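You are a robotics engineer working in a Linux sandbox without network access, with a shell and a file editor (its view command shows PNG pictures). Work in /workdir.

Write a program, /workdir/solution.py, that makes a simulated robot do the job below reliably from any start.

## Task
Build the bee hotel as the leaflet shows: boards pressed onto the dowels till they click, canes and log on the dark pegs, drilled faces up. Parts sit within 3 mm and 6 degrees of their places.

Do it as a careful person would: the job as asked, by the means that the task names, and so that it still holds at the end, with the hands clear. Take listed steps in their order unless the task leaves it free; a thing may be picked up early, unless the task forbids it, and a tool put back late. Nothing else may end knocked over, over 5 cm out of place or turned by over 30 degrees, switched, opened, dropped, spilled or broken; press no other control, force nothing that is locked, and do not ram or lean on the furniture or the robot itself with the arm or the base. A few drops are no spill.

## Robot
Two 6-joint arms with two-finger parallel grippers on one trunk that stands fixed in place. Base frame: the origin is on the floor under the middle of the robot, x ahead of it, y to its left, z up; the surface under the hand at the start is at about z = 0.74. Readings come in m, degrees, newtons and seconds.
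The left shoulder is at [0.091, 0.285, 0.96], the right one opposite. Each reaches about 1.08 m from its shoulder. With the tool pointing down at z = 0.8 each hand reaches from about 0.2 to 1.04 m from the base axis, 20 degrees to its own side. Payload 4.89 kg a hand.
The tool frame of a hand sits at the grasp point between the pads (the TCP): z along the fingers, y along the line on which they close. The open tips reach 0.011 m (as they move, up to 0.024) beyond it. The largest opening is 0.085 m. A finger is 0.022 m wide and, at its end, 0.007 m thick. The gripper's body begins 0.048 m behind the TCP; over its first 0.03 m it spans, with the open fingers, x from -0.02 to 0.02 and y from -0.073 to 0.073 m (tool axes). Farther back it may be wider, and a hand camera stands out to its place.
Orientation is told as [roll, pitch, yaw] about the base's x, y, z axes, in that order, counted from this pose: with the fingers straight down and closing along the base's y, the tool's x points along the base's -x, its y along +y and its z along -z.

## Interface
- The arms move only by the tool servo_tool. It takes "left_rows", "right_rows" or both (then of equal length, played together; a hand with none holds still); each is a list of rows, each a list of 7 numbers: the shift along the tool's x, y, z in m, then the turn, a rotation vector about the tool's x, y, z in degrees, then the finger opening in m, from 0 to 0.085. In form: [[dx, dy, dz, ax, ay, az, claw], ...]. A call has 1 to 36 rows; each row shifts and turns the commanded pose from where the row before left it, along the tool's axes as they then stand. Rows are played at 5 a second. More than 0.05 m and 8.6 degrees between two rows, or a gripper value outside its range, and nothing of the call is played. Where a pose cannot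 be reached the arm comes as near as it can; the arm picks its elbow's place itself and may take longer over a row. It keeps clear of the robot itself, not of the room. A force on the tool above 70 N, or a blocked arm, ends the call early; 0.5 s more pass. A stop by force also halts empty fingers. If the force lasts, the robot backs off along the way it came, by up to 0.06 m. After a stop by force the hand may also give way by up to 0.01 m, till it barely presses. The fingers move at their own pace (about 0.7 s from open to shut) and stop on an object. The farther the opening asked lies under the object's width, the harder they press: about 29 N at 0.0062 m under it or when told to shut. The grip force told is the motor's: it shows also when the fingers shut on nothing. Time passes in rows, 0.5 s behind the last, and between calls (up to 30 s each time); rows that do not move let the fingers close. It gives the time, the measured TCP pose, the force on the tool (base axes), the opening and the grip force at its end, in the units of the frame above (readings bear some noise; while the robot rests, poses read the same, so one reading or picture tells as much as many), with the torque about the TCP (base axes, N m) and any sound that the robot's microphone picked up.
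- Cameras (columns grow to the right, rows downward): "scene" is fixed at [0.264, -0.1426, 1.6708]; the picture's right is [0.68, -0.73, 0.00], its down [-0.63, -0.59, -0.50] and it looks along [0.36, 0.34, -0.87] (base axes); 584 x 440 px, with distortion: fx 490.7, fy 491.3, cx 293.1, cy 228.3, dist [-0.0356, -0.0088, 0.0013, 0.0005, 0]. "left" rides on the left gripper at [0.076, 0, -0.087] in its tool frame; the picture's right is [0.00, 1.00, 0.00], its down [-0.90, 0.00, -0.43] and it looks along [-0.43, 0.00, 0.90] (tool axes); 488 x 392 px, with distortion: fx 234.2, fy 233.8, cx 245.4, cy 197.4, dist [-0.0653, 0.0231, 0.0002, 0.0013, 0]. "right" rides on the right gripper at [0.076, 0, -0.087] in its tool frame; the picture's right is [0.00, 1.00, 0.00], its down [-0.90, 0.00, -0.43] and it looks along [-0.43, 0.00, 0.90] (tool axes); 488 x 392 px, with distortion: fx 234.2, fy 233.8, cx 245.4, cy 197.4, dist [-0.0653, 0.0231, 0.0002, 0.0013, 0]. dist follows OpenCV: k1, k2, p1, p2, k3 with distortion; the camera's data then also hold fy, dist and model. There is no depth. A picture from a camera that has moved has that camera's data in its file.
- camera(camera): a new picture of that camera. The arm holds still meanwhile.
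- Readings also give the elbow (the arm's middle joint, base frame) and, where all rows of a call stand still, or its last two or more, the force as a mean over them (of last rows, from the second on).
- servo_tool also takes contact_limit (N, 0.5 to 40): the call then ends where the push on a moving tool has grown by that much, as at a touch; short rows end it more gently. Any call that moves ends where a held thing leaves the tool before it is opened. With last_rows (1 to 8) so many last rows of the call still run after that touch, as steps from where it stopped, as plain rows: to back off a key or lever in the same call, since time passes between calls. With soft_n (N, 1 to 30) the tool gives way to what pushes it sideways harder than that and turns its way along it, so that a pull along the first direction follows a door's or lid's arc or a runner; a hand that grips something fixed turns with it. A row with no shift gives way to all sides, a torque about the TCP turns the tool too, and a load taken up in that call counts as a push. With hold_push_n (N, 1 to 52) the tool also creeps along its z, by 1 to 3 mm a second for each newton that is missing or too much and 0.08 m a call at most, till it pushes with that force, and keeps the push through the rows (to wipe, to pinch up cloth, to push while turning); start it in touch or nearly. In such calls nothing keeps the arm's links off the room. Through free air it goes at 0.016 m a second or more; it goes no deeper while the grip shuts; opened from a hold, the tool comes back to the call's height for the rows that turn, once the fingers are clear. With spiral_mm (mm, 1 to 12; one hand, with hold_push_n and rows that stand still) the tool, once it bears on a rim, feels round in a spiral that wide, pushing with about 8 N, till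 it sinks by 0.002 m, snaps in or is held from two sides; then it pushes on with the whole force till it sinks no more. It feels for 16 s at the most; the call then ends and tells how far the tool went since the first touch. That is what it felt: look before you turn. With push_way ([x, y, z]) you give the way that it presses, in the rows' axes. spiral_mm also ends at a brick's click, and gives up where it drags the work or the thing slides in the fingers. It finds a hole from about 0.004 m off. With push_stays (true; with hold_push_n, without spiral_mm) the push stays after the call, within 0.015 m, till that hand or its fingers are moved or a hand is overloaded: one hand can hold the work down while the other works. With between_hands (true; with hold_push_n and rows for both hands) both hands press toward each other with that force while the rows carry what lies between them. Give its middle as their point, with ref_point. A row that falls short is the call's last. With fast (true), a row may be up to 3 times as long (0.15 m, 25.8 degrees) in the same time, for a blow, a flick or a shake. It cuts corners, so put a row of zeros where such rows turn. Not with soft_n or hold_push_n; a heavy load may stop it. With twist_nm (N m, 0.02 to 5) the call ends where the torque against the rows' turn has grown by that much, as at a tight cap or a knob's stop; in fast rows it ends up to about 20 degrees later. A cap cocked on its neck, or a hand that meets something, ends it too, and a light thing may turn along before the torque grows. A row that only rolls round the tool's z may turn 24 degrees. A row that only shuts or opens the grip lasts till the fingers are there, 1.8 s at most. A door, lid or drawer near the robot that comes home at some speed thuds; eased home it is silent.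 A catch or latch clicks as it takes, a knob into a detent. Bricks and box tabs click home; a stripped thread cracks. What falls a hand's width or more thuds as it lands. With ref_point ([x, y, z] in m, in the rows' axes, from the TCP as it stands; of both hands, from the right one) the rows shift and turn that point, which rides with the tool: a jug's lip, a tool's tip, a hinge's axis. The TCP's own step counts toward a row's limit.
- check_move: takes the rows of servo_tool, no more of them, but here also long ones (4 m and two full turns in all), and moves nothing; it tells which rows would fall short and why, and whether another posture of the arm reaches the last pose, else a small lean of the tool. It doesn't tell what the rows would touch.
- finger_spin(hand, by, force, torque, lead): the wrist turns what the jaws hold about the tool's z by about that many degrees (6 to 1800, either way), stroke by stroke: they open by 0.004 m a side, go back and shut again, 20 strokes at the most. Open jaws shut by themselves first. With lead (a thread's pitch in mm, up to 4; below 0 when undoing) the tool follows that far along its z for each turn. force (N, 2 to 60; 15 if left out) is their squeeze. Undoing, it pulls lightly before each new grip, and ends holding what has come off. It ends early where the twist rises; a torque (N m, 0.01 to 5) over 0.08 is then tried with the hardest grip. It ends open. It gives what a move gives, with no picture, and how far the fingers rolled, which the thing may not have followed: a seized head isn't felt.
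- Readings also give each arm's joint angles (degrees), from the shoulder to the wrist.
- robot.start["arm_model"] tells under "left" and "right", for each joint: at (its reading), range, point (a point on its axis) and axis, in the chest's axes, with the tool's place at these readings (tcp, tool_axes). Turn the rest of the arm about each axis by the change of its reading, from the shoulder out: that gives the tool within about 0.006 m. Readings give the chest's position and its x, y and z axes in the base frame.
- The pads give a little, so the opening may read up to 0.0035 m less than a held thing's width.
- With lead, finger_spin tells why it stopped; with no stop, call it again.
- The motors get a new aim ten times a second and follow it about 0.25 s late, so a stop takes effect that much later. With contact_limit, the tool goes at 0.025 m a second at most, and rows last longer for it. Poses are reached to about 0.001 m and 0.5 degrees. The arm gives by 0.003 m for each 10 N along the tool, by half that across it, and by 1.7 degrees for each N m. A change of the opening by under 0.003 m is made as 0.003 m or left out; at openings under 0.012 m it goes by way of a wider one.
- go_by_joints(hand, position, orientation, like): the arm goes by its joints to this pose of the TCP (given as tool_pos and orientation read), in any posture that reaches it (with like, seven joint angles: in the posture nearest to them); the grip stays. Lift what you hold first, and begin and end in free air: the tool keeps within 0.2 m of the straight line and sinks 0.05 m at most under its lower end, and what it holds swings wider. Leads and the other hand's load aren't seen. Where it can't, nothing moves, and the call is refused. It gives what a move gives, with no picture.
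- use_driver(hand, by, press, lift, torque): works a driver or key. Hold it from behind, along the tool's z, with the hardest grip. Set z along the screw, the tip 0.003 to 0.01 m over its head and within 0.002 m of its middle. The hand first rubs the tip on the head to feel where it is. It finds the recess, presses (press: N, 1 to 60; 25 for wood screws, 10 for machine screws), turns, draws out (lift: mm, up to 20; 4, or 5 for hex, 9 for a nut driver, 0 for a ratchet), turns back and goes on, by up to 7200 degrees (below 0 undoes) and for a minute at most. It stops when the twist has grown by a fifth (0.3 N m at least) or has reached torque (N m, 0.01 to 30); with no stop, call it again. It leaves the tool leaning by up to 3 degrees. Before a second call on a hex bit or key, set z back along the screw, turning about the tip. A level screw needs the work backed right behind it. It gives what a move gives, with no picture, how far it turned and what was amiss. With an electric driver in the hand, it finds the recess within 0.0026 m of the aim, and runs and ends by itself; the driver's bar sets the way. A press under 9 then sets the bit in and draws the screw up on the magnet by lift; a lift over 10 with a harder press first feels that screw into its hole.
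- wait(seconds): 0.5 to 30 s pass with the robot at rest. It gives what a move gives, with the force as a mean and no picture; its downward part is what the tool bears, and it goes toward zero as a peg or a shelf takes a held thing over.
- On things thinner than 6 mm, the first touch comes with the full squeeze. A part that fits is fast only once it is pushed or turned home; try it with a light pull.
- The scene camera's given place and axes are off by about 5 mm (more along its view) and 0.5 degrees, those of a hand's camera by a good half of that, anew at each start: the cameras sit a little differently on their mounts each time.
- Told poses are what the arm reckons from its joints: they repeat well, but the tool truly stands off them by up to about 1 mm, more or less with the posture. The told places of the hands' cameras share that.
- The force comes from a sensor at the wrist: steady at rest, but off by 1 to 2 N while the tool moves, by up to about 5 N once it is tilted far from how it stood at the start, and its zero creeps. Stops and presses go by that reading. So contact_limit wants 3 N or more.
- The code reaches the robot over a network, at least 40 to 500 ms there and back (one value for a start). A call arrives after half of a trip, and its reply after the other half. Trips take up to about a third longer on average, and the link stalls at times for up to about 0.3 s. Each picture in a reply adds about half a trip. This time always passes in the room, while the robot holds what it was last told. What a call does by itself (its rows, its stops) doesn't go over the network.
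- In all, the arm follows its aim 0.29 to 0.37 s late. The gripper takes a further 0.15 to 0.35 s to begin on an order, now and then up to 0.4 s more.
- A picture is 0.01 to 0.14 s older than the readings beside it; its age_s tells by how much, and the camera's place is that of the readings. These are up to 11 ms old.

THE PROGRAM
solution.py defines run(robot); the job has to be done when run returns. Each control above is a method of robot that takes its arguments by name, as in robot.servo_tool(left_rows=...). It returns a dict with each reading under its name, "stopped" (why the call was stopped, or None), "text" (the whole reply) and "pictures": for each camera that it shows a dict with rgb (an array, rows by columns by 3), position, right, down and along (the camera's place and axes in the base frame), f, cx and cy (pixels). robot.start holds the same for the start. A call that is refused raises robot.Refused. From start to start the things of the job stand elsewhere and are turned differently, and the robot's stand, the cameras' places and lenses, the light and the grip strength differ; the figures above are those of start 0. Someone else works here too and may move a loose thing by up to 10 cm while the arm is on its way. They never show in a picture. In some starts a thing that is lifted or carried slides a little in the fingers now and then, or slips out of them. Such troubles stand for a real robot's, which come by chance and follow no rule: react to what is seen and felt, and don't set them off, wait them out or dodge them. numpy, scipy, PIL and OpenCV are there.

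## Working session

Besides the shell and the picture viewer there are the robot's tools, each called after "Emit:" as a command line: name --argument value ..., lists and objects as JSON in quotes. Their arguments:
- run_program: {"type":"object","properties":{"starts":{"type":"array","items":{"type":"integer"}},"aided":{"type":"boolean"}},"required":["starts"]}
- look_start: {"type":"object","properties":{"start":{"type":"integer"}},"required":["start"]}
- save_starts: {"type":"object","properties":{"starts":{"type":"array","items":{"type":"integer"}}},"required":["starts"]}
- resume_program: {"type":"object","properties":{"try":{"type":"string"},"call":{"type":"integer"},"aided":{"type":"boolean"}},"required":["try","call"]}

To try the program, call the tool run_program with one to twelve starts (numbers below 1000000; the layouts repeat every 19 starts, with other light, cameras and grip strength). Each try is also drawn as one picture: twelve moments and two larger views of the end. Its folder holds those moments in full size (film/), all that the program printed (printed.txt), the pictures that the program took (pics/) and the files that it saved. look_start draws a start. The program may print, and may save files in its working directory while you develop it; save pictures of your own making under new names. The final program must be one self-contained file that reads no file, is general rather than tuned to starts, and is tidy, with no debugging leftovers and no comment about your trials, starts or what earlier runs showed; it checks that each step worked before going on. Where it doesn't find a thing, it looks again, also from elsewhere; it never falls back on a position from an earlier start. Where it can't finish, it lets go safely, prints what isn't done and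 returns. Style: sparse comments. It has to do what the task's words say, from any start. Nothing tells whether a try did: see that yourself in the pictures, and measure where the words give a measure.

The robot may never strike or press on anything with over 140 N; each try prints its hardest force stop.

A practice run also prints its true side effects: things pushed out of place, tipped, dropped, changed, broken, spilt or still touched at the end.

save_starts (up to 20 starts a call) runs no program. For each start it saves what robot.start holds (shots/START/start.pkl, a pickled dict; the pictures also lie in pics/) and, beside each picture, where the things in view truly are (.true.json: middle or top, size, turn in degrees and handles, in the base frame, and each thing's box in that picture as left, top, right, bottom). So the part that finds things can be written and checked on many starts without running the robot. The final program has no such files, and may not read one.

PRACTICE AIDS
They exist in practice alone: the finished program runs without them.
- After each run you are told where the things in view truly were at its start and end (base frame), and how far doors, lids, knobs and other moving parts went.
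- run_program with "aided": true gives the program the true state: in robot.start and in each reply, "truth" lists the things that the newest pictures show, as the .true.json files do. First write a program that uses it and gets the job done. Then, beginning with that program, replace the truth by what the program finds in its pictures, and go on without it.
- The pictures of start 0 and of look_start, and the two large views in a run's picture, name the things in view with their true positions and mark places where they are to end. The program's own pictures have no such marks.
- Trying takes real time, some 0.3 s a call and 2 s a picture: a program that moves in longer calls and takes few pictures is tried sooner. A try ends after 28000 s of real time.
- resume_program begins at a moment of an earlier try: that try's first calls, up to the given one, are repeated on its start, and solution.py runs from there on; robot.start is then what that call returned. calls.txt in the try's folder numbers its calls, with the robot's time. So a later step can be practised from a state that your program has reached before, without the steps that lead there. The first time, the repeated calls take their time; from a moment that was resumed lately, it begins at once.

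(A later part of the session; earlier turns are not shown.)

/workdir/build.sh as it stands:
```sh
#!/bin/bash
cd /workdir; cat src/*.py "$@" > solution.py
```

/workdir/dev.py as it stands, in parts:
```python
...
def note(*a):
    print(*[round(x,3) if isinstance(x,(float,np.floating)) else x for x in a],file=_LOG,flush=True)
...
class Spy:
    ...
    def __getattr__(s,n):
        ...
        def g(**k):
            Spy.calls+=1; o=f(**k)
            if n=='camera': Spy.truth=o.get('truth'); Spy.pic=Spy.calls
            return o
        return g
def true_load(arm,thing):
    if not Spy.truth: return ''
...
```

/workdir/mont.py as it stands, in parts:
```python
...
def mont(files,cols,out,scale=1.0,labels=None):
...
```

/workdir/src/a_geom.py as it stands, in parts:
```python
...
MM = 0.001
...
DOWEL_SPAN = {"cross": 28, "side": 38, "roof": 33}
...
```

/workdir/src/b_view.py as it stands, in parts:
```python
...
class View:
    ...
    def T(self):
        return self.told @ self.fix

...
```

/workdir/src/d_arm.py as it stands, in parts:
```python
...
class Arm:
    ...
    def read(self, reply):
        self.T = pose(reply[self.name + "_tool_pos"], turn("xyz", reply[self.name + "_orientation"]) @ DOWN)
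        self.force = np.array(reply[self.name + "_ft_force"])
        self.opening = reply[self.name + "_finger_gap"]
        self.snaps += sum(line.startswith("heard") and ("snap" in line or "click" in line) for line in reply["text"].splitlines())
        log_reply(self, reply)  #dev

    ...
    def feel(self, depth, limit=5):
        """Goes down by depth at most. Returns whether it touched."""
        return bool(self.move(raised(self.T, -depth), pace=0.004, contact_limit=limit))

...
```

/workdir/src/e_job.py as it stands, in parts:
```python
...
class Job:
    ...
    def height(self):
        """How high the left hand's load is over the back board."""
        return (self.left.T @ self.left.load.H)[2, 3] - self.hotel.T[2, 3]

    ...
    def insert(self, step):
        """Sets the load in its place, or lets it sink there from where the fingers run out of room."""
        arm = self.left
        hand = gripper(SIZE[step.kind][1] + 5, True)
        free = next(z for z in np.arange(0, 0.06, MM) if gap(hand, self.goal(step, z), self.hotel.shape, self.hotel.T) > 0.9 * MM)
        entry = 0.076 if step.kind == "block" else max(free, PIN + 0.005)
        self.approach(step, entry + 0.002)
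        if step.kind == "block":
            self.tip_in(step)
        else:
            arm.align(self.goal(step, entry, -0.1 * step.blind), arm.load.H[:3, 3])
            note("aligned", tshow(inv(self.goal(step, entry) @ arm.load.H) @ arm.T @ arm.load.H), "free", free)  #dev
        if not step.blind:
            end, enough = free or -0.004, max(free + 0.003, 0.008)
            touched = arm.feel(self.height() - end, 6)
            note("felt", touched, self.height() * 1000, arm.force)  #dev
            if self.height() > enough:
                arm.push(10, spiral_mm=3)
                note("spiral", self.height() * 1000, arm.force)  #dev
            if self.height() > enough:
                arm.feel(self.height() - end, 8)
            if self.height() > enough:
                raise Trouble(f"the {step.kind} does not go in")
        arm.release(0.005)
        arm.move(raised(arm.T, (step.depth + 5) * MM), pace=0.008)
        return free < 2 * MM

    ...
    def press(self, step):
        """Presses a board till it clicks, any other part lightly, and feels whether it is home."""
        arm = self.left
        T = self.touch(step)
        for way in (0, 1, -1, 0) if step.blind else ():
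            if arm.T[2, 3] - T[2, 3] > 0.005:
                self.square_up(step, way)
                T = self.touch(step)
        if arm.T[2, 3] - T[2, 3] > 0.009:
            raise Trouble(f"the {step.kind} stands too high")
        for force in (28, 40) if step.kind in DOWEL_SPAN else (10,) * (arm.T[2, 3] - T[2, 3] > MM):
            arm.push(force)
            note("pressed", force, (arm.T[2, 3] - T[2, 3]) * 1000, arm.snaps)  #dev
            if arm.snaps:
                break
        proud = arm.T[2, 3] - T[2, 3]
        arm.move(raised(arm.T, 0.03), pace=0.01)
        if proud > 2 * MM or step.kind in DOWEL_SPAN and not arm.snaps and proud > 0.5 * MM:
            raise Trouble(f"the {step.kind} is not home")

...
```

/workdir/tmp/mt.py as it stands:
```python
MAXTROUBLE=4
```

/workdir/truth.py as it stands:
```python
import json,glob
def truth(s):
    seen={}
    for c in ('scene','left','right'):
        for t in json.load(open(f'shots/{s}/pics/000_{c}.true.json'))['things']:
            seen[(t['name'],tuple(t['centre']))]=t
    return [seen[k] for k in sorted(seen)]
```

View /workdir/runs/022_start6/film.png

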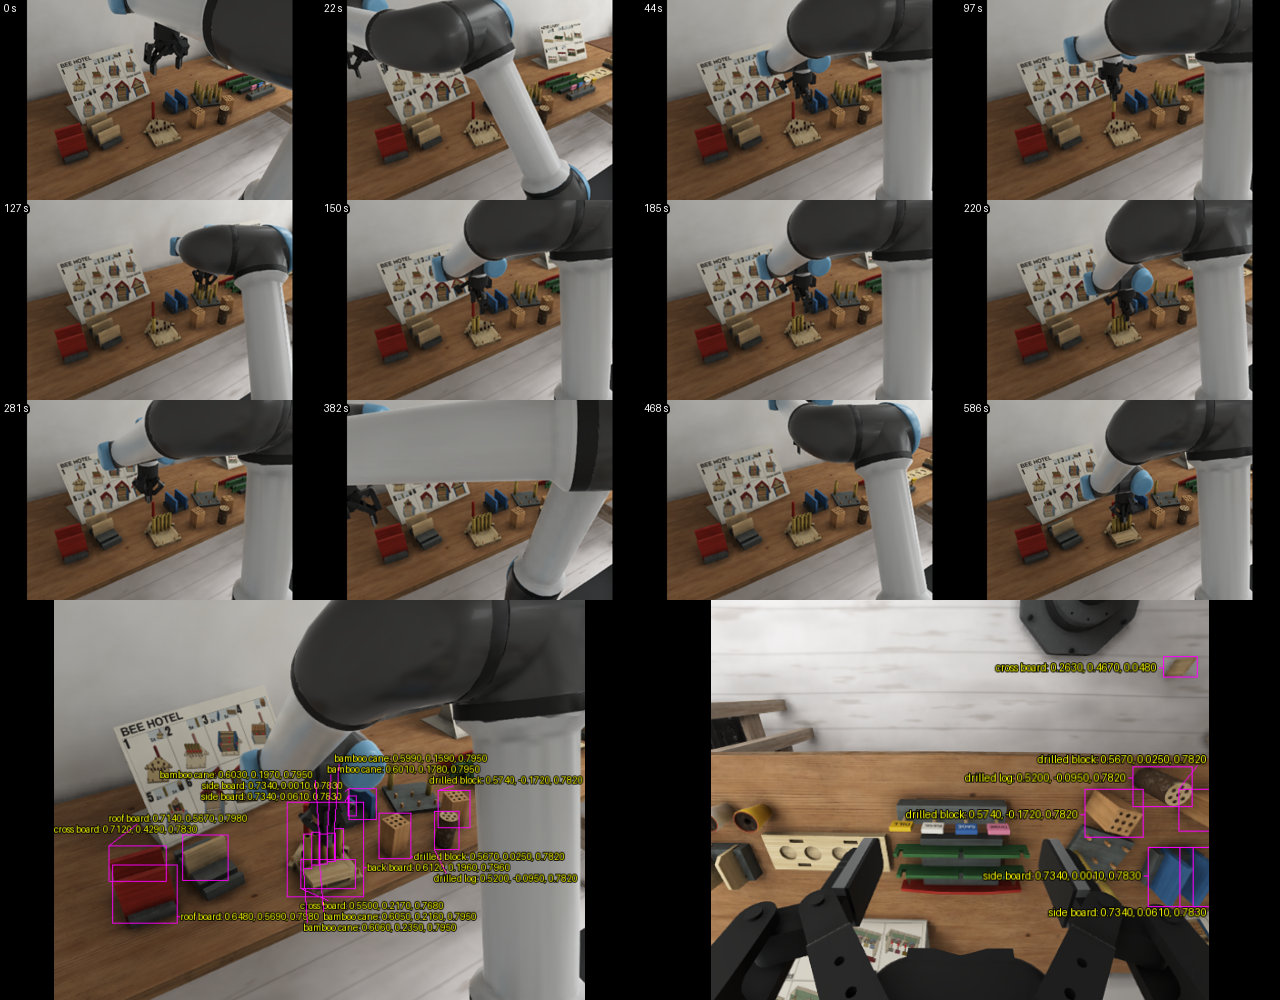

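```bash
cd /workdir && sed -n '138,160p' runs/022_start6/calls.txt | cut -c1-260; ls runs/022_start6/pics | tail -60 | tr '\n' ' '; cat lib.py mont.py | head -60
```

```text
138 256.4 s servo_tool
139 258.2 s servo_tool
140 258.4 s camera
141 265.0 s servo_tool
142 265.2 s camera
143 266.3 s servo_tool
144 269.9 s servo_tool
145 271.5 s servo_tool
146 273.1 s servo_tool
147 274.9 s servo_tool
148 275.1 s camera
149 280.7 s servo_tool
150 282.3 s servo_tool
151 283.9 s servo_tool
152 285.1 s servo_tool
153 286.8 s servo_tool
154 287.8 s servo_tool
155 287.9 s camera
156 290.0 s servo_tool
157 292.4 s servo_tool
158 300.4 s servo_tool
159 302.1 s servo_tool
160 303.7 s servo_tool
221_left.json 221_left.png 223_left.json 223_left.png 227_right.json 227_right.png 229_right.json 229_right.png 231_right.json 231_right.png 233_right.json 233_right.png 236_left.json 236_left.png 238_left.json 238_left.png 241_left.json 241_left.png 243_left.json 243_left.png 245_left.json 245_left.png 247_left.json 247_left.png 251_right.json 251_right.png 253_right.json 253_right.png 255_right.json 255_right.png 257_right.json 257_right.png 260_left.json 260_left.png 262_left.json 262_left.png 264_left.json 264_left.png 267_left.json 267_left.png 269_left.json 269_left.png 271_left.json 271_left.png 274_left.json 274_left.png 280_left.json 280_left.png 282_left.json 282_left.png 285_left.json 285_left.png 301_left.json 301_left.png 303_left.json 303_left.png 314_left.json 314_left.png 316_left.json 316_left.png import glob as _g
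for _f in sorted(_g.glob('/workdir/src/*.py'))+['/workdir/dev.py']: exec(compile(open(_f).read(),_f,'exec'))
from mont import mont
from truth import truth
import glob,time,pickle
np.set_printoptions(suppress=True,precision=4,linewidth=160)
import cv2, numpy as np, sys
def mont(files,cols,out,scale=1.0,labels=None):
    ims=[cv2.imread(f) if isinstance(f,str) else f for f in files]
    h=max(i.shape[0] for i in ims); w=max(i.shape[1] for i in ims)
    rows=(len(ims)+cols-1)//cols
    M=np.zeros((rows*h,cols*w,3),np.uint8)
    for k,i in enumerate(ims):
        i=i.copy()
        cv2.putText(i,str(labels[k]) if labels else str(k),(5,20),0,0.6,(0,255,255),2)
        M[k//cols*h:k//cols*h+i.shape[0],k%cols*w:k%cols*w+i.shape[1]]=i
    if scale!=1: M=cv2.resize(M,None,fx=scale,fy=scale,interpolation=cv2.INTER_AREA if scale<1 else cv2.INTER_CUBIC)
    cv2.imwrite(out,M)
```

```bash
cd /workdir && ls runs/022_start6/pics | grep png | sed -n '30,80p' | tr '\n' ' '; sed -n '270,290p' runs/022_start6/calls.txt; python3 -c "
from mont import mont
import glob
fs=['runs/022_start6/pics/%s_left.png'%n for n in ('142','148','155','280','282','285','301')]
import os
fs=[f for f in fs if os.path.exists(f)]
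print(fs)
mont(fs,3,'tmp/m.png',1,[f[-12:-9] for f in fs])"
```

```text
101_left.png 104_left.png 115_left.png 117_left.png 124_left.png 126_left.png 130_left.png 145_left.png 147_left.png 154_left.png 156_left.png 160_left.png 167_left.png 170_left.png 176_left.png 184_left.png 195_left.png 197_left.png 199_left.png 203_right.png 205_right.png 207_right.png 209_right.png 213_left.png 215_left.png 217_left.png 219_left.png 221_left.png 223_left.png 227_right.png 229_right.png 231_right.png 233_right.png 236_left.png 238_left.png 241_left.png 243_left.png 245_left.png 247_left.png 251_right.png 253_right.png 255_right.png 257_right.png 260_left.png 262_left.png 264_left.png 267_left.png 269_left.png 271_left.png 274_left.png 280_left.png 270 568.8 s servo_tool
271 569.8 s servo_tool
272 571.0 s servo_tool
273 572.6 s servo_tool
274 573.7 s servo_tool
275 573.9 s camera
276 577.3 s servo_tool
277 577.4 s camera
278 579.9 s servo_tool
279 582.5 s servo_tool
280 586.3 s servo_tool
['runs/022_start6/pics/280_left.png', 'runs/022_start6/pics/282_left.png', 'runs/022_start6/pics/285_left.png', 'runs/022_start6/pics/301_left.png']
```

```bash
cd /workdir && python3 -c "
from mont import mont
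fs=['runs/022_start6/pics/%s_left.png'%n for n in ('167','170','176','184','280','282','285','301','303')]
mont(fs,3,'tmp/m.png',1,[f[-12:-9] for f in fs])"; grep -n "^ *>" runs/022_start6/log.txt | tail -12 | cut -c1-200
```

```text
48:      > 108.4 left ['stopped in row 7 (left hand): the force on the tool changed by as much as was asked; the commanded pose now li']
61:      > 144.6 left ['stopped in row 7 (left hand): the force on the tool changed by as much as was asked; the commanded pose now li']
74:      > 179.9 left ['stopped in row 7 (left hand): the force on the tool changed by as much as was asked; the commanded pose now li']
87:      > 220.0 left ['stopped in row 7 (left hand): the force on the tool changed by as much as was asked; the commanded pose now li']
100:      > 253.0 left ['stopped in row 7 (left hand): the force on the tool changed by as much as was asked; the commanded pose now li']
108:      > 280.7 left ['heard: thud', 'stopped in row 22 (left hand): the held thing left the tool; the commanded pose is now the measured one']
```

View /workdir/tmp/m.png

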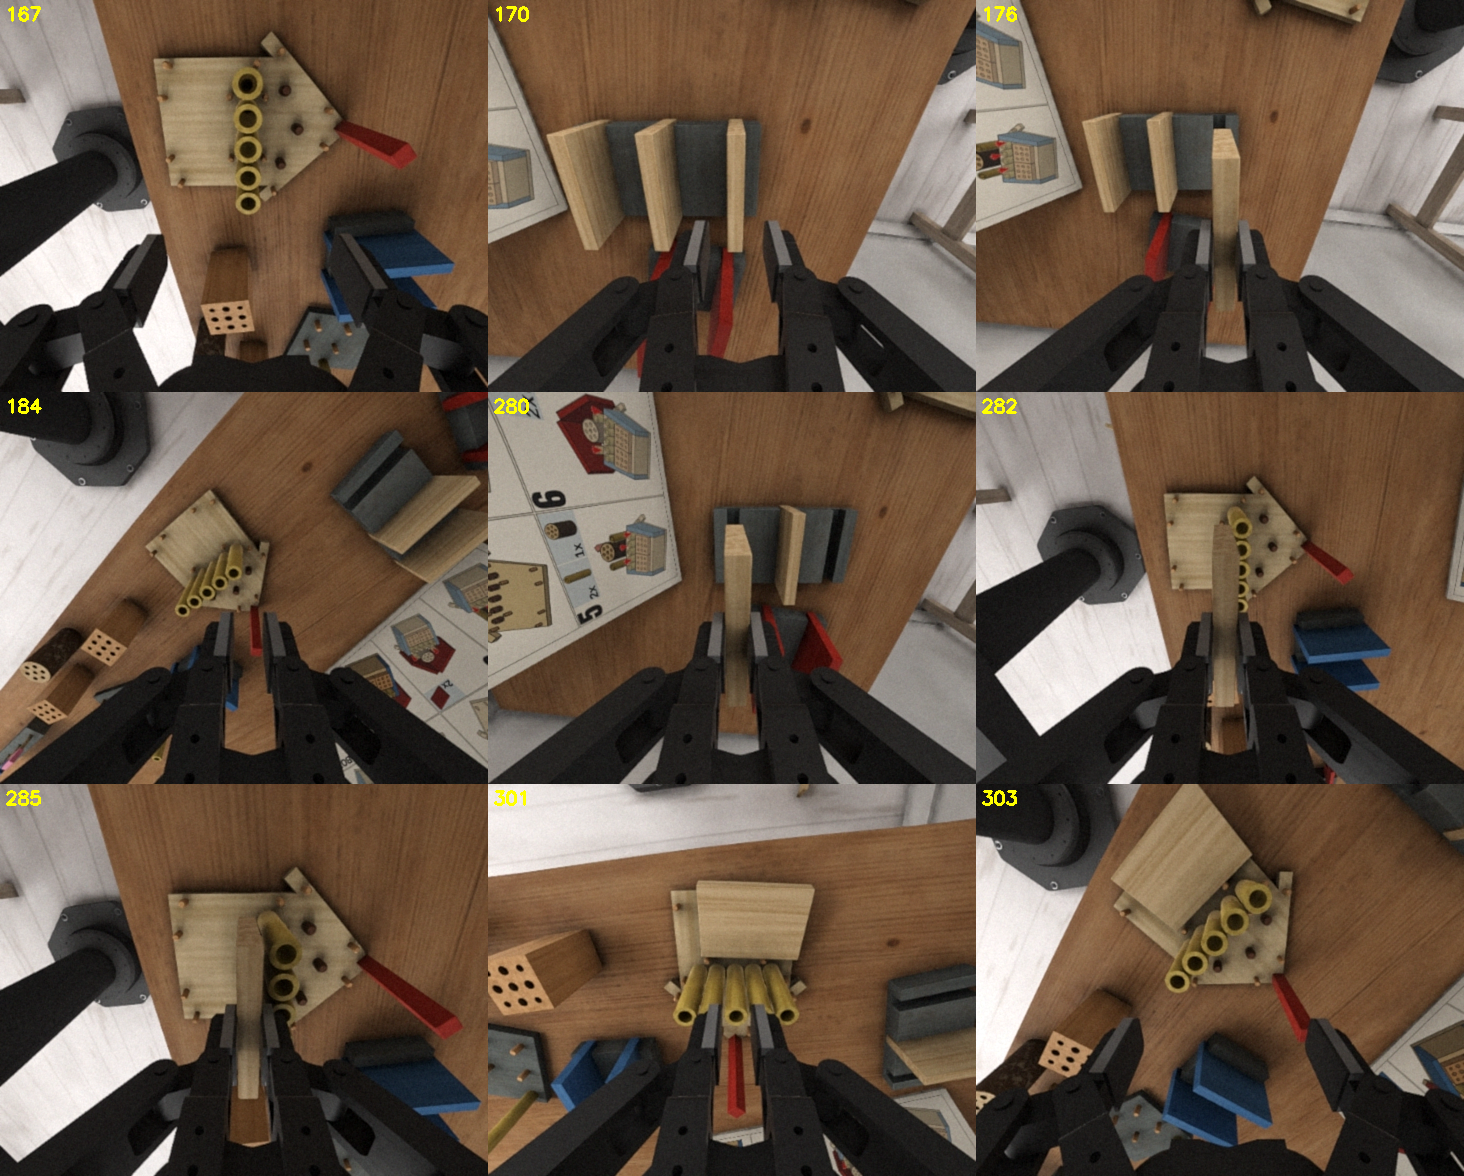

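```bash
cd /workdir && sed -n '/checkpoint 7 /,/checkpoint 10 /p' runs/022_start3/log.txt | grep -v candidate | cut -c1-200; echo; grep -l "left the" runs/*/log.txt runs/*/printed.txt
```

```text
checkpoint 7 call 212 cross cpu 74
pick left cross [740.7 493.1 747.8 | -0.02 0.01 84.95] 1.0 [-0.14 0.52 0.12 | -0.01 0.01 0.05]
gripped 12.1 [0.3 0.  0.4]
      > 468.5 left ['stopped in row 4 (left hand): the held thing left the tool; the commanded pose is now the measured one']
TROUBLE the cross left the left hand
find_hotel [0.83, 0.23, 0.22, 0.22, 0.23, 0.84]
find_hotel [0.82, 0.25, 0.23, 0.27, 0.23, 0.82]
find_hotel [0.82, 0.23, 0.23, 0.21, 0.2, 0.82]
pick left cross [739.9 493.1 747.5 | -0.01 0.01 84.88] 0.988 [-0.40 0.58 0.11 | -0.00 0.01 0.15]
gripped 12.1 [0.6 0.2 0.2]
load anew [-0.12 -0.12 -0.49 | -0.39 0.84 -0.15] 0.977 0.788 true [-0.5 -1.4  1.4] tilt 0
load  [0.29 0.00 0.15 | -0.01 -0.22 0.09] 0.98 0.967 true [-0.8 -1.3  2.3] tilt 1
hotel [684.9 329.2 751.2 | -0.05 0.11 79.07] 0.834
load  [0.10 0.27 -4.03 | 0.22 -0.36 0.16] 1.0 0.775 true [-1.  -0.9 -3.6] tilt 1
SLID
load anew [0.04 0.16 -4.34 | 0.10 -0.30 0.13] 0.968 0.695 true [-1.2 -1.6 -2.9] tilt 1
load  [0.04 -0.06 -0.13 | -0.04 0.04 -0.05] 0.98 0.986 true [-0.8 -0.9  0.7] tilt 0
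hotel [685.0 329.5 751.3 | -0.08 0.09 79.13] 0.845
load  [0.08 0.09 0.07 | 0.09 -0.01 0.04] 1.0 1.0 true [-0.2 -1.4  1.1] tilt 1
hotel [684.6 329.4 750.9 | -0.13 0.17 79.09] 0.831
aligned [-0.48 -0.59 0.65 | 0.11 0.04 0.09] free 0.0
      > 730.4 left ['stopped in row 7 (left hand): the force on the tool changed by as much as was asked; the commanded pose now li']
felt True 1.148 [0.4 0.1 1.1]
      > 739.3 left ['stopped in row 7 (left hand): the force on the tool changed by as much as was asked; the commanded pose now li']
press touch 1.217
      > 741.4 left ['heard: snap']
pressed 28 -0.283 1
hotel [685.0 329.5 751.1 | -0.10 0.12 79.34] 0.818
seated [-1.03 0.18 -0.39 | -0.30 1.17 -0.16] 0.968 1.722 true [-0.9 -0.1  0. ] tilt 0
checkpoint 8 call 328 side cpu 174
pick left side [748.4 109.8 748.2 | 0.01 0.01 172.99] 0.763 [0.68 0.30 -0.11 | 0.00 -0.02 -0.21]
gripped 12.1 [ 0.5 -0.1  0.3]
load anew [-2.90 1.95 -17.84 | 1.86 5.52 -0.02] 0.501 0.392 true [  6.5  -1.4 -23.3] tilt 1
load  [2.66 0.61 -2.57 | 0.40 -1.31 -0.16] 0.722 0.672 true [ 6.3 -2.3 -5.1] tilt 6
hotel [684.9 329.4 751.1 | 0.01 0.18 79.20] 0.851
load  [0.32 -0.14 -0.65 | -0.48 -0.06 -0.44] 0.676 0.625 true [ 6.1 -2.  -5.5] tilt 6
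hotel [685.1 329.6 751.1 | 0.07 0.31 79.20] 0.78
aligned [-0.11 0.21 -0.31 | -0.13 0.30 0.09] free 0.0
      > 777.1 left ['stopped in row 3 (left hand): the force on the tool changed by as much as was asked; the commanded pose now li']
felt True 18.796 [1.  0.  1.5]
      > 794.8 left ['the left tool went since the first touch: [0.0016, -0.0021, -0.0026]']
spiral 16.193 [0.5 1.9 5.7]
      > 796.2 left ['stopped in row 3 (left hand): the force on the tool changed by as much as was asked; the commanded pose now li']
TROUBLE the side does not go in
load anew [2.66 0.62 -3.06 | 0.29 -0.93 -0.17] 0.788 0.601 true [ 3.6  0.  -1. ] tilt 0
load  [-0.76 -0.01 0.48 | 0.06 1.70 0.01] 0.911 0.804 true [ 1.  -0.9  1.4] tilt 1
hotel [689.9 331.1 751.0 | 0.07 0.21 79.67] 0.833
load  [-0.84 0.34 0.56 | 0.31 1.72 0.08] 0.95 0.837 true [ 1.1 -0.5  1.7] tilt 1
hotel [690.0 331.1 751.0 | 0.06 0.19 79.69] 0.832
load  [-0.62 -0.02 0.66 | -0.00 1.53 0.07] 0.897 0.763 true [ 1.4 -0.7  2.1] tilt 1
hotel [690.0 331.3 750.9 | 0.04 0.32 79.71] 0.792
aligned [0.32 -0.27 0.16 | 0.16 0.47 0.21] free 0.0
      > 822.4 left ['stopped in row 7 (left hand): the force on the tool changed by as much as was asked; the commanded pose now li']
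felt True 0.243 [0.5 0.1 1.6]
      > 831.4 left ['stopped in row 9 (left hand): the force on the tool changed by as much as was asked; the commanded pose now li']
press touch 1.217
      > 833.5 left ['heard: snap']
pressed 28 -0.183 1
hotel [689.5 331.4 750.9 | -0.03 0.18 79.66] 0.832
seated [1.28 0.92 0.38 | 0.46 -0.75 -0.03] 0.861 1.905 true [-0.4  0.3  0. ] tilt 0
checkpoint 9 call 371 side cpu 181
pick left side [756.6 169.4 748.4 | 0.02 -0.03 172.81] 0.828 [-0.42 -0.18 -0.07 | 0.00 -0.01 -0.21]
gripped 12.1 [0.5 0.2 0.2]
load anew [1.11 -0.19 0.30 | -0.34 -0.55 -0.09] 0.806 0.832 true [ 1.5 -0.2  0.2] tilt 0
load  [-0.05 0.11 -1.45 | 0.05 0.81 0.08] 0.877 0.878 true [ 1.1 -0.4  0.4] tilt 1
hotel [689.3 331.3 750.9 | 0.02 0.11 79.79] 0.907
load  [0.07 0.14 0.30 | 0.14 0.54 0.04] 0.932 0.835 true [ 1.5 -0.8 -0.8] tilt 0
hotel [689.7 331.4 751.1 | -0.04 0.14 79.74] 0.85
aligned [0.23 0.12 -0.10 | 0.16 -0.13 -0.23] free 0.0
      > 867.1 left ['stopped in row 7 (left hand): the force on the tool changed by as much as was asked; the commanded pose now li']
felt True 2.127 [0.4 0.1 1.5]
      > 875.9 left ['stopped in row 7 (left hand): the force on the tool changed by as much as was asked; the commanded pose now li']
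press touch 1.217
      > 878.0 left ['heard: snap']
pressed 28 -0.283 1
hotel [689.5 332.8 751.3 | -0.00 0.11 79.88] 0.848
seated [1.27 0.46 0.66 | 0.31 -0.67 -0.30] 0.96 1.843 true [-1.3  1.   0. ] tilt 0
checkpoint 10 call 396 block cpu 183

runs/022_start3/log.txt
runs/022_start6/log.txt
runs/016_start0/printed.txt
runs/017_start0/printed.txt
runs/022_start3/printed.txt
runs/022_start6/printed.txt
```

```bash
cd /workdir && grep -v candidate runs/022_start7/log.txt | grep -v "^hotel" | grep -v "stopped in row . (left hand): the force" | cut -c1-150 | sed -n '1,150p'
```

```text
find_hotel [0.68, 0.24, 0.24, 0.23, 0.23]
calibrate left [626.8 205.9 751.4 | 0.07 -0.05 -0.45] 0.35 [-0.49 -2.31 -5.59 | -0.28 0.27 -0.01]
find_hotel [0.74, 0.24, 0.25, 0.26, 0.26]
calibrate left [666.3 237.6 751.9 | 0.09 0.01 1.99] 0.838 [-1.84 -0.47 -6.57 | -0.16 0.17 0.03]
calibrate right [666.3 237.6 752.0 | 0.00 -0.00 2.00] 0.866 [0.15 0.46 -0.31 | 0.01 0.03 -0.08]
checkpoint 0 call 60 cane cpu 39
pick left cane [717.1 -18.7 752.2 | -0.02 0.02 -0.00] 0.887 [0.05 0.00 0.24 | 0.00 0.01 0.00]
gripped 16.8 [ 0.5 -0.3  0.1]
load anew [2.15 0.34 1.56 | 0.31 -2.18 0.00] 0.717 0.555 true [3.5 0.5 1. ] tilt 1
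load  [-4.62 0.08 0.53 | 0.05 5.69 -0.03] 0.704 0.598 true [ 3.7  0.2 -1.3] tilt 3
SLID
load anew [-5.29 -0.26 1.44 | -0.29 6.34 -0.04] 0.679 0.661 true [4.2 0.4 0.7] tilt 2
load  [0.55 0.14 0.21 | 0.12 -0.55 0.01] 0.764 0.744 true [4.5 0.1 0. ] tilt 3
load  [1.30 -0.08 -0.19 | -0.04 -0.70 -0.00] 0.722 0.705 true [ 5.   0.8 -0.1] tilt 3
aligned [-0.22 -0.17 0.17 | -0.09 -0.34 0.03] free 0.0
felt True 17.574 [ 0.6 -0.3  0.8]
      > 176.2 left ['the left tool went since the first touch: [0.0019, 0.0012, -0.0024]']
spiral 15.069 [-1.1 -2.3  5.9]
TROUBLE the cane does not go in
load anew [1.91 -0.20 3.98 | -0.31 -2.56 -0.02] 0.749 0.496 true [ 3.7 -0.1  3.5] tilt 0
load  [-6.68 -0.03 1.94 | 0.03 6.39 0.04] 0.633 0.578 true [3.4 0.2 0.4] tilt 3
load  [-3.19 -0.25 0.12 | -0.15 5.23 0.02] 0.715 0.667 true [3.3 0.6 0.4] tilt 3
load  [-6.75 -0.11 1.45 | -0.05 6.77 0.03] 0.672 0.627 true [3.3 0.9 0.2] tilt 3
aligned [0.20 -0.35 -0.09 | 0.20 0.40 -0.07] free 0.0
felt True 1.509 [ 0.8 -0.2  0.5]
seated [-1.04 -0.24 -0.30 | -0.03 0.82 0.00] 0.946 1.151 true [ 1.5 -0.2  0.5] tilt 0
checkpoint 1 call 107 cane cpu 43
pick left cane [731.7 -64.1 752.2 | -0.01 0.02 0.00] 0.856 [0.38 0.07 0.18 | 0.01 0.01 0.00]
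gripped 18.0 [ 0.4 -0.6 -0.3]
load anew [1.23 -0.70 0.09 | -0.62 0.49 -0.00] 0.81 0.615 true [1.5 1.  1.5] tilt 0
load  [0.47 -0.20 -0.50 | -0.10 0.05 -0.00] 0.881 0.859 true [0.8 1.  1.4] tilt 1
load  [-1.27 -1.35 -0.29 | -1.12 1.10 -0.00] 0.658 0.616 true [0.9 1.4 1.2] tilt 1
aligned [-0.06 -0.06 0.04 | -0.02 -0.21 0.16] free 0.0
felt True -0.049 [ 1.2 -0.5  1. ]
seated [-0.14 -0.33 -0.09 | -0.34 -0.02 -0.00] 0.95 0.383 true [1.  0.6 0.5] tilt 0
checkpoint 2 call 127 cane cpu 45
pick left cane [808.1 10.2 752.3 | -0.02 0.00 0.00] 0.811 [0.10 0.44 0.15 | 0.01 0.00 0.00]
gripped 16.8 [0.6 0.6 0.2]
load anew [-6.67 0.57 3.49 | 0.47 6.62 0.03] 0.64 0.518 
load  [1.87 -0.27 -0.96 | -0.25 -0.48 -0.03] 0.795 0.779 
load  [0.27 -0.44 0.36 | -0.36 -0.42 -0.04] 0.644 0.644 true [-19.9   1.9 -21.7] tilt 0
aligned [-0.34 0.06 0.10 | 0.27 0.02 0.27] free 0.0
felt True 18.694 [ 0.4 -0.6  0.5]
      > 279.4 left ['the left tool went since the first touch: [0.0025, 0.001, -0.0022]']
spiral 16.5 [-0.7 -0.3  5.7]
TROUBLE the cane does not go in
load anew [0.81 -0.56 2.52 | -0.45 -0.79 -0.05] 0.74 0.561 
load  [-5.18 0.11 0.68 | 0.03 6.09 0.00] 0.804 0.63 
SLID
load anew [-5.07 0.16 0.83 | 0.07 5.83 0.01] 0.752 0.74 
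load  [0.06 -0.00 -0.08 | 0.01 0.06 0.00] 0.832 0.842 
load  [0.14 -0.85 -0.02 | -0.64 0.02 -0.13] 0.658 0.604 true [-20.1   2.  -20.6] tilt 0
aligned [-0.05 0.14 0.11 | -0.01 0.45 0.37] free 0.0
felt True 17.31 [ 0.1 -1.1 -0.2]
      > 321.3 left ['the left tool went since the first touch: [-0.0004, 0.0008, -0.0017]']
spiral 0.248 [ 1.4 -3.7  7.6]
seated [0.08 0.49 -0.42 | 0.55 -0.15 -0.00] 0.95 0.709 true [-17.6  -0.2   0.5] tilt 0
checkpoint 3 call 171 cane cpu 49
pick left cane [746.2 -110.8 752.0 | -0.04 0.02 -0.00] 0.916 [0.64 -0.67 0.24 | -0.01 0.01 0.00]
gripped 16.8 [ 0.3  0.2 -0.2]
load anew [0.96 -0.21 1.44 | -0.29 0.32 -0.00] 0.842 0.642 true [ 2.2 -0.2  1.2] tilt 0
load  [0.49 -0.38 -1.10 | -0.40 0.37 -0.00] 0.782 0.805 true [ 1.1 -0.  -0. ] tilt 0
load  [1.04 -1.13 -1.74 | -0.91 0.43 -0.00] 0.694 0.634 true [1.4 0.7 0.1] tilt 0
aligned [0.16 0.86 0.27 | -0.09 0.05 -0.08] free 0.0
felt True 1.07 [ 0.5 -0.4  1.1]
seated [-0.22 -0.34 -0.14 | -0.17 -0.15 -0.00] 0.913 0.477 true [1.  0.1 0.5] tilt 0
checkpoint 4 call 198 cane cpu 50
pick left cane [762.3 -4.8 752.2 | -0.00 0.02 0.00] 0.921 [-0.44 -0.63 0.17 | 0.00 0.01 0.00]
gripped 16.8 [ 0.3 -0.2 -0.6]
load anew [0.64 0.16 1.31 | 0.07 -0.81 -0.00] 0.684 0.662 true [3.2 1.2 0.8] tilt 2
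load  [-0.36 0.13 0.95 | 0.21 -0.46 -0.00] 0.701 0.691 true [3.8 0.7 0.3] tilt 3
load  [-5.96 0.26 1.57 | 0.35 5.86 0.00] 0.556 0.392 true [ 3.3 -0.1 -0.1] tilt 2
SLID
load anew [-4.46 0.11 0.64 | 0.10 5.29 -0.00] 0.788 0.691 true [ 3.9  0.7 -0.5] tilt 3
load  [4.20 -0.12 -0.16 | 0.11 -2.63 0.02] 0.829 0.76 true [ 4.4  0.3 -0.2] tilt 3
load  [1.17 -1.44 -0.24 | -1.07 -0.52 -0.08] 0.685 0.588 true [ 4.1  0.4 -0.7] tilt 3
aligned [-0.10 0.15 0.73 | -0.03 -0.12 0.20] free 0.0
felt True 17.625 [ 0.2 -0.5  0.9]
      > 411.5 left ['the left tool went since the first touch: [0.0004, 0.0023, -0.0164]', 'stopped in row 6 (left hand): it sank and bears again, or 
spiral 0.921 [ 0.3 -0.1  0.4]
seated [-0.00 -0.59 0.24 | -0.04 -0.07 -0.00] 0.84 0.642 true [ 1.2 -0.2  0.5] tilt 0
checkpoint 5 call 228 cross cpu 52
pick left cross [671.2 428.1 748.0 | -0.01 0.02 81.76] 0.8 [0.26 0.19 0.31 | 0.00 0.01 -0.45]
gripped 12.1 [ 2.1 -0.3  0.1]
load anew [0.91 -0.75 1.90 | -0.87 0.66 -0.05] 0.953 0.818 true [ 1.7 -0.9  1. ] tilt 1
load  [0.38 0.74 -0.03 | 0.84 -0.22 0.09] 0.649 0.647 true [ 1.1  0.2 -0.9] tilt 1
load  [0.90 -0.24 1.28 | 0.09 -1.39 -0.13] 0.747 0.693 true [ 1.5  0.8 -1. ] tilt 1
aligned [0.05 0.40 -0.02 | 0.03 0.07 0.18] free 0.034
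      > 452.8 left ['stopped in row 11 (left hand): the force on the tool changed by as much as was asked; the commanded pose now l']
press touch 1.717
      > 454.7 left ['heard: snap']
pressed 28 0.317 1
seated [0.11 0.39 0.29 | -0.27 -0.37 -0.24] 0.846 0.988 true [0.6 1.  0. ] tilt 0
checkpoint 6 call 252 cross cpu 55
pick left cross [789.6 412.1 747.5 | -0.01 0.01 81.92] 0.854 [1.39 0.46 0.17 | 0.00 0.02 -0.01]
gripped 12.1 [ 0.5  0.  -0.3]
load anew [0.02 -0.73 2.45 | -0.81 0.69 -0.14] 0.881 0.806 true [ 1.3 -1.1  2.4] tilt 1
load  [0.56 0.35 -1.65 | 0.44 -0.42 0.13] 0.773 0.848 true [ 1.4  1.1 -0.8] tilt 1
load  [0.44 0.01 0.21 | 0.26 -0.95 -0.01] 0.944 0.925 true [ 1.1  0.  -1. ] tilt 1
aligned [-0.12 -0.16 -0.41 | 0.59 0.19 -0.19] free 0.034
press touch 14.417
press touch 14.517
press touch 14.417
      > 560.8 left ['stopped in row 12 (left hand): the force on the tool changed by as much as was asked; the commanded pose now l']
press touch 1.517
      > 562.7 left ['heard: snap']
pressed 28 0.317 1
seated [0.42 -0.87 -0.10 | -0.56 -0.39 0.06] 0.777 1.121 true [ 1.3 -0.   0. ] tilt 0
checkpoint 7 call 306 cross cpu 60
pick left cross [730.0 419.4 748.0 | -0.01 -0.00 81.92] 1.0 [-0.14 0.59 0.52 | 0.00 -0.01 0.08]
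gripped 12.1 [ 1.   0.2 -0.4]
load anew [1.92 0.02 0.05 | -0.14 -1.64 -0.04] 0.809 0.523 true [ 2.2 -1.6  0.9] tilt 0
load  [-3.18 0.33 1.29 | 0.48 4.14 0.07] 0.785 0.678 true [1.7 0.8 1.5] tilt 2
SLID
load anew [-0.03 0.15 0.52 | 0.29 2.31 0.28] 0.889 0.845 true [1.4 0.4 1.7] tilt 2
load  [-0.39 0.09 0.99 | 0.09 0.00 -0.12] 0.891 0.851 true [1.  0.1 0.4] tilt 1
load  [0.65 -0.23 0.02 | -0.21 -1.11 0.02] 0.942 0.898 true [0.2 0.7 1.3] tilt 1
aligned [0.29 0.28 0.18 | -0.15 0.08 -0.22] free 0.0
felt True 14.079 [ 0.9  0.1 -0.1]
      > 609.5 left ['the left tool went since the first touch: [0.0012, 0.0003, -0.0128]', 'stopped in row 6 (left hand): it sank and bears again, or 
spiral 1.071 [ 0.3 -0.1  0.4]
press touch 1.617
      > 619.1 left ['heard: snap']
pressed 28 0.317 1
seated [-0.59 -0.13 1.33 | -0.31 0.08 0.31] 1.0 1.578 true [0.6 1.3 0. ] tilt 0
checkpoint 8 call 341 side cpu 64
pick left side [853.0 118.2 747.5 | -0.03 0.01 24.15] 0.812 [0.78 0.17 0.31 | -0.00 0.01 0.03]
gripped 12.1 [ 0.8 -0.2 -0.6]
load anew [2.26 0.09 1.69 | 0.07 -0.73 -0.18] 0.816 0.509 true [ 3.2 -0.5  1.7] tilt 0
load  [0.29 -0.16 -1.51 | -0.20 0.59 0.12] 0.936 0.785 true [ 0.   0.9 -0. ] tilt 1
load  [0.17 0.08 0.00 | -0.02 0.41 0.01] 0.828 0.76 true [-0.1  1.1  0.6] tilt 1
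aligned [0.35 0.17 0.09 | 0.17 -0.03 -0.13] free 0.0
felt True 14.994 [0.4 0.4 0.3]
      > 659.8 left ['the left tool went since the first touch: [0.0015, -0.0004, -0.0131]', 'stopped in row 6 (left hand): it sank and bears again, or
spiral 1.954 [ 0.3  0.2 -0.2]
press touch 1.517
      > 669.8 left ['heard: snap']
pressed 28 0.117 1
seated [1.01 0.36 0.74 | 0.15 -0.62 -0.11] 0.938 1.682 true [ 0.6 -1.   0. ] tilt 0
checkpoint 9 call 371 side cpu 68
pick left side [828.0 172.5 748.1 | -0.03 -0.00 24.13] 0.832 [0.25 0.24 0.41 | -0.01 -0.00 -0.10]
gripped 12.1 [ 0.5  0.1 -0.2]
load anew [2.31 -0.02 2.18 | 0.10 -0.74 -0.33] 0.875 0.599 true [3.4 0.2 0.8] tilt 0
load  [0.37 -0.06 -2.64 | -0.24 -0.09 0.38] 0.793 0.784 true [-0.2  1.6 -1.1] tilt 0
load  [0.09 -0.04 0.41 | -0.02 -0.01 0.19] 0.836 0.805 true [-0.3  1.2 -1.1] tilt 0
aligned [-0.13 -0.27 -0.03 | -0.01 0.56 -0.12] free 0.0
felt True 3.073 [1.5 0.  0.4]
press touch 1.617
      > 715.4 left ['heard: snap']
pressed 28 0.017 1
```

```bash
cd /workdir && python3 - <<'E'
s=open('src/e_job.py').read()
s=s.replace("for force in (28, 40) if step.kind in DOWEL_SPAN else (10,) * (arm.T[2, 3] - T[2, 3] > MM):","for force in (28, 40) if step.kind in DOWEL_SPAN else (10,) if arm.T[2, 3] - T[2, 3] > MM else ():")
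s=s.replace("            touched = arm.feel(self.height() - end, 6)\n            note(\"felt\", touched,","            arm.feel(self.height() - end, 6)\n            note(\"felt\", 1,")
open('src/e_job.py','w').write(s)
d=open('dev.py').read()
d=d.replace("if n=='camera': Spy.truth=o.get('truth'); Spy.pic=Spy.calls","""if n=='camera':
                Spy.truth=o.get('truth'); Spy.pic=Spy.calls
                if Spy.truth: Spy.tl.write(_json.dumps(dict(call=Spy.calls,clock=o.get('clock'),position=list(map(float,o['pictures'][k['camera']]['position'])),truth=Spy.truth),default=lambda x:np.asarray(x).tolist())+'\\n'); Spy.tl.flush()""")
d=d.replace("s._r=r;","Spy.tl=open('truth.jsonl','w'); s._r=r;")
open('dev.py','w').write(d)
E
./build.sh dev.py tmp/mt.py; python3 -c "import solution"; nproc; free -g | head -2
```

```text
2
               total        used        free      shared  buff/cache   available
Mem:               3           0           3           0           0           3
```

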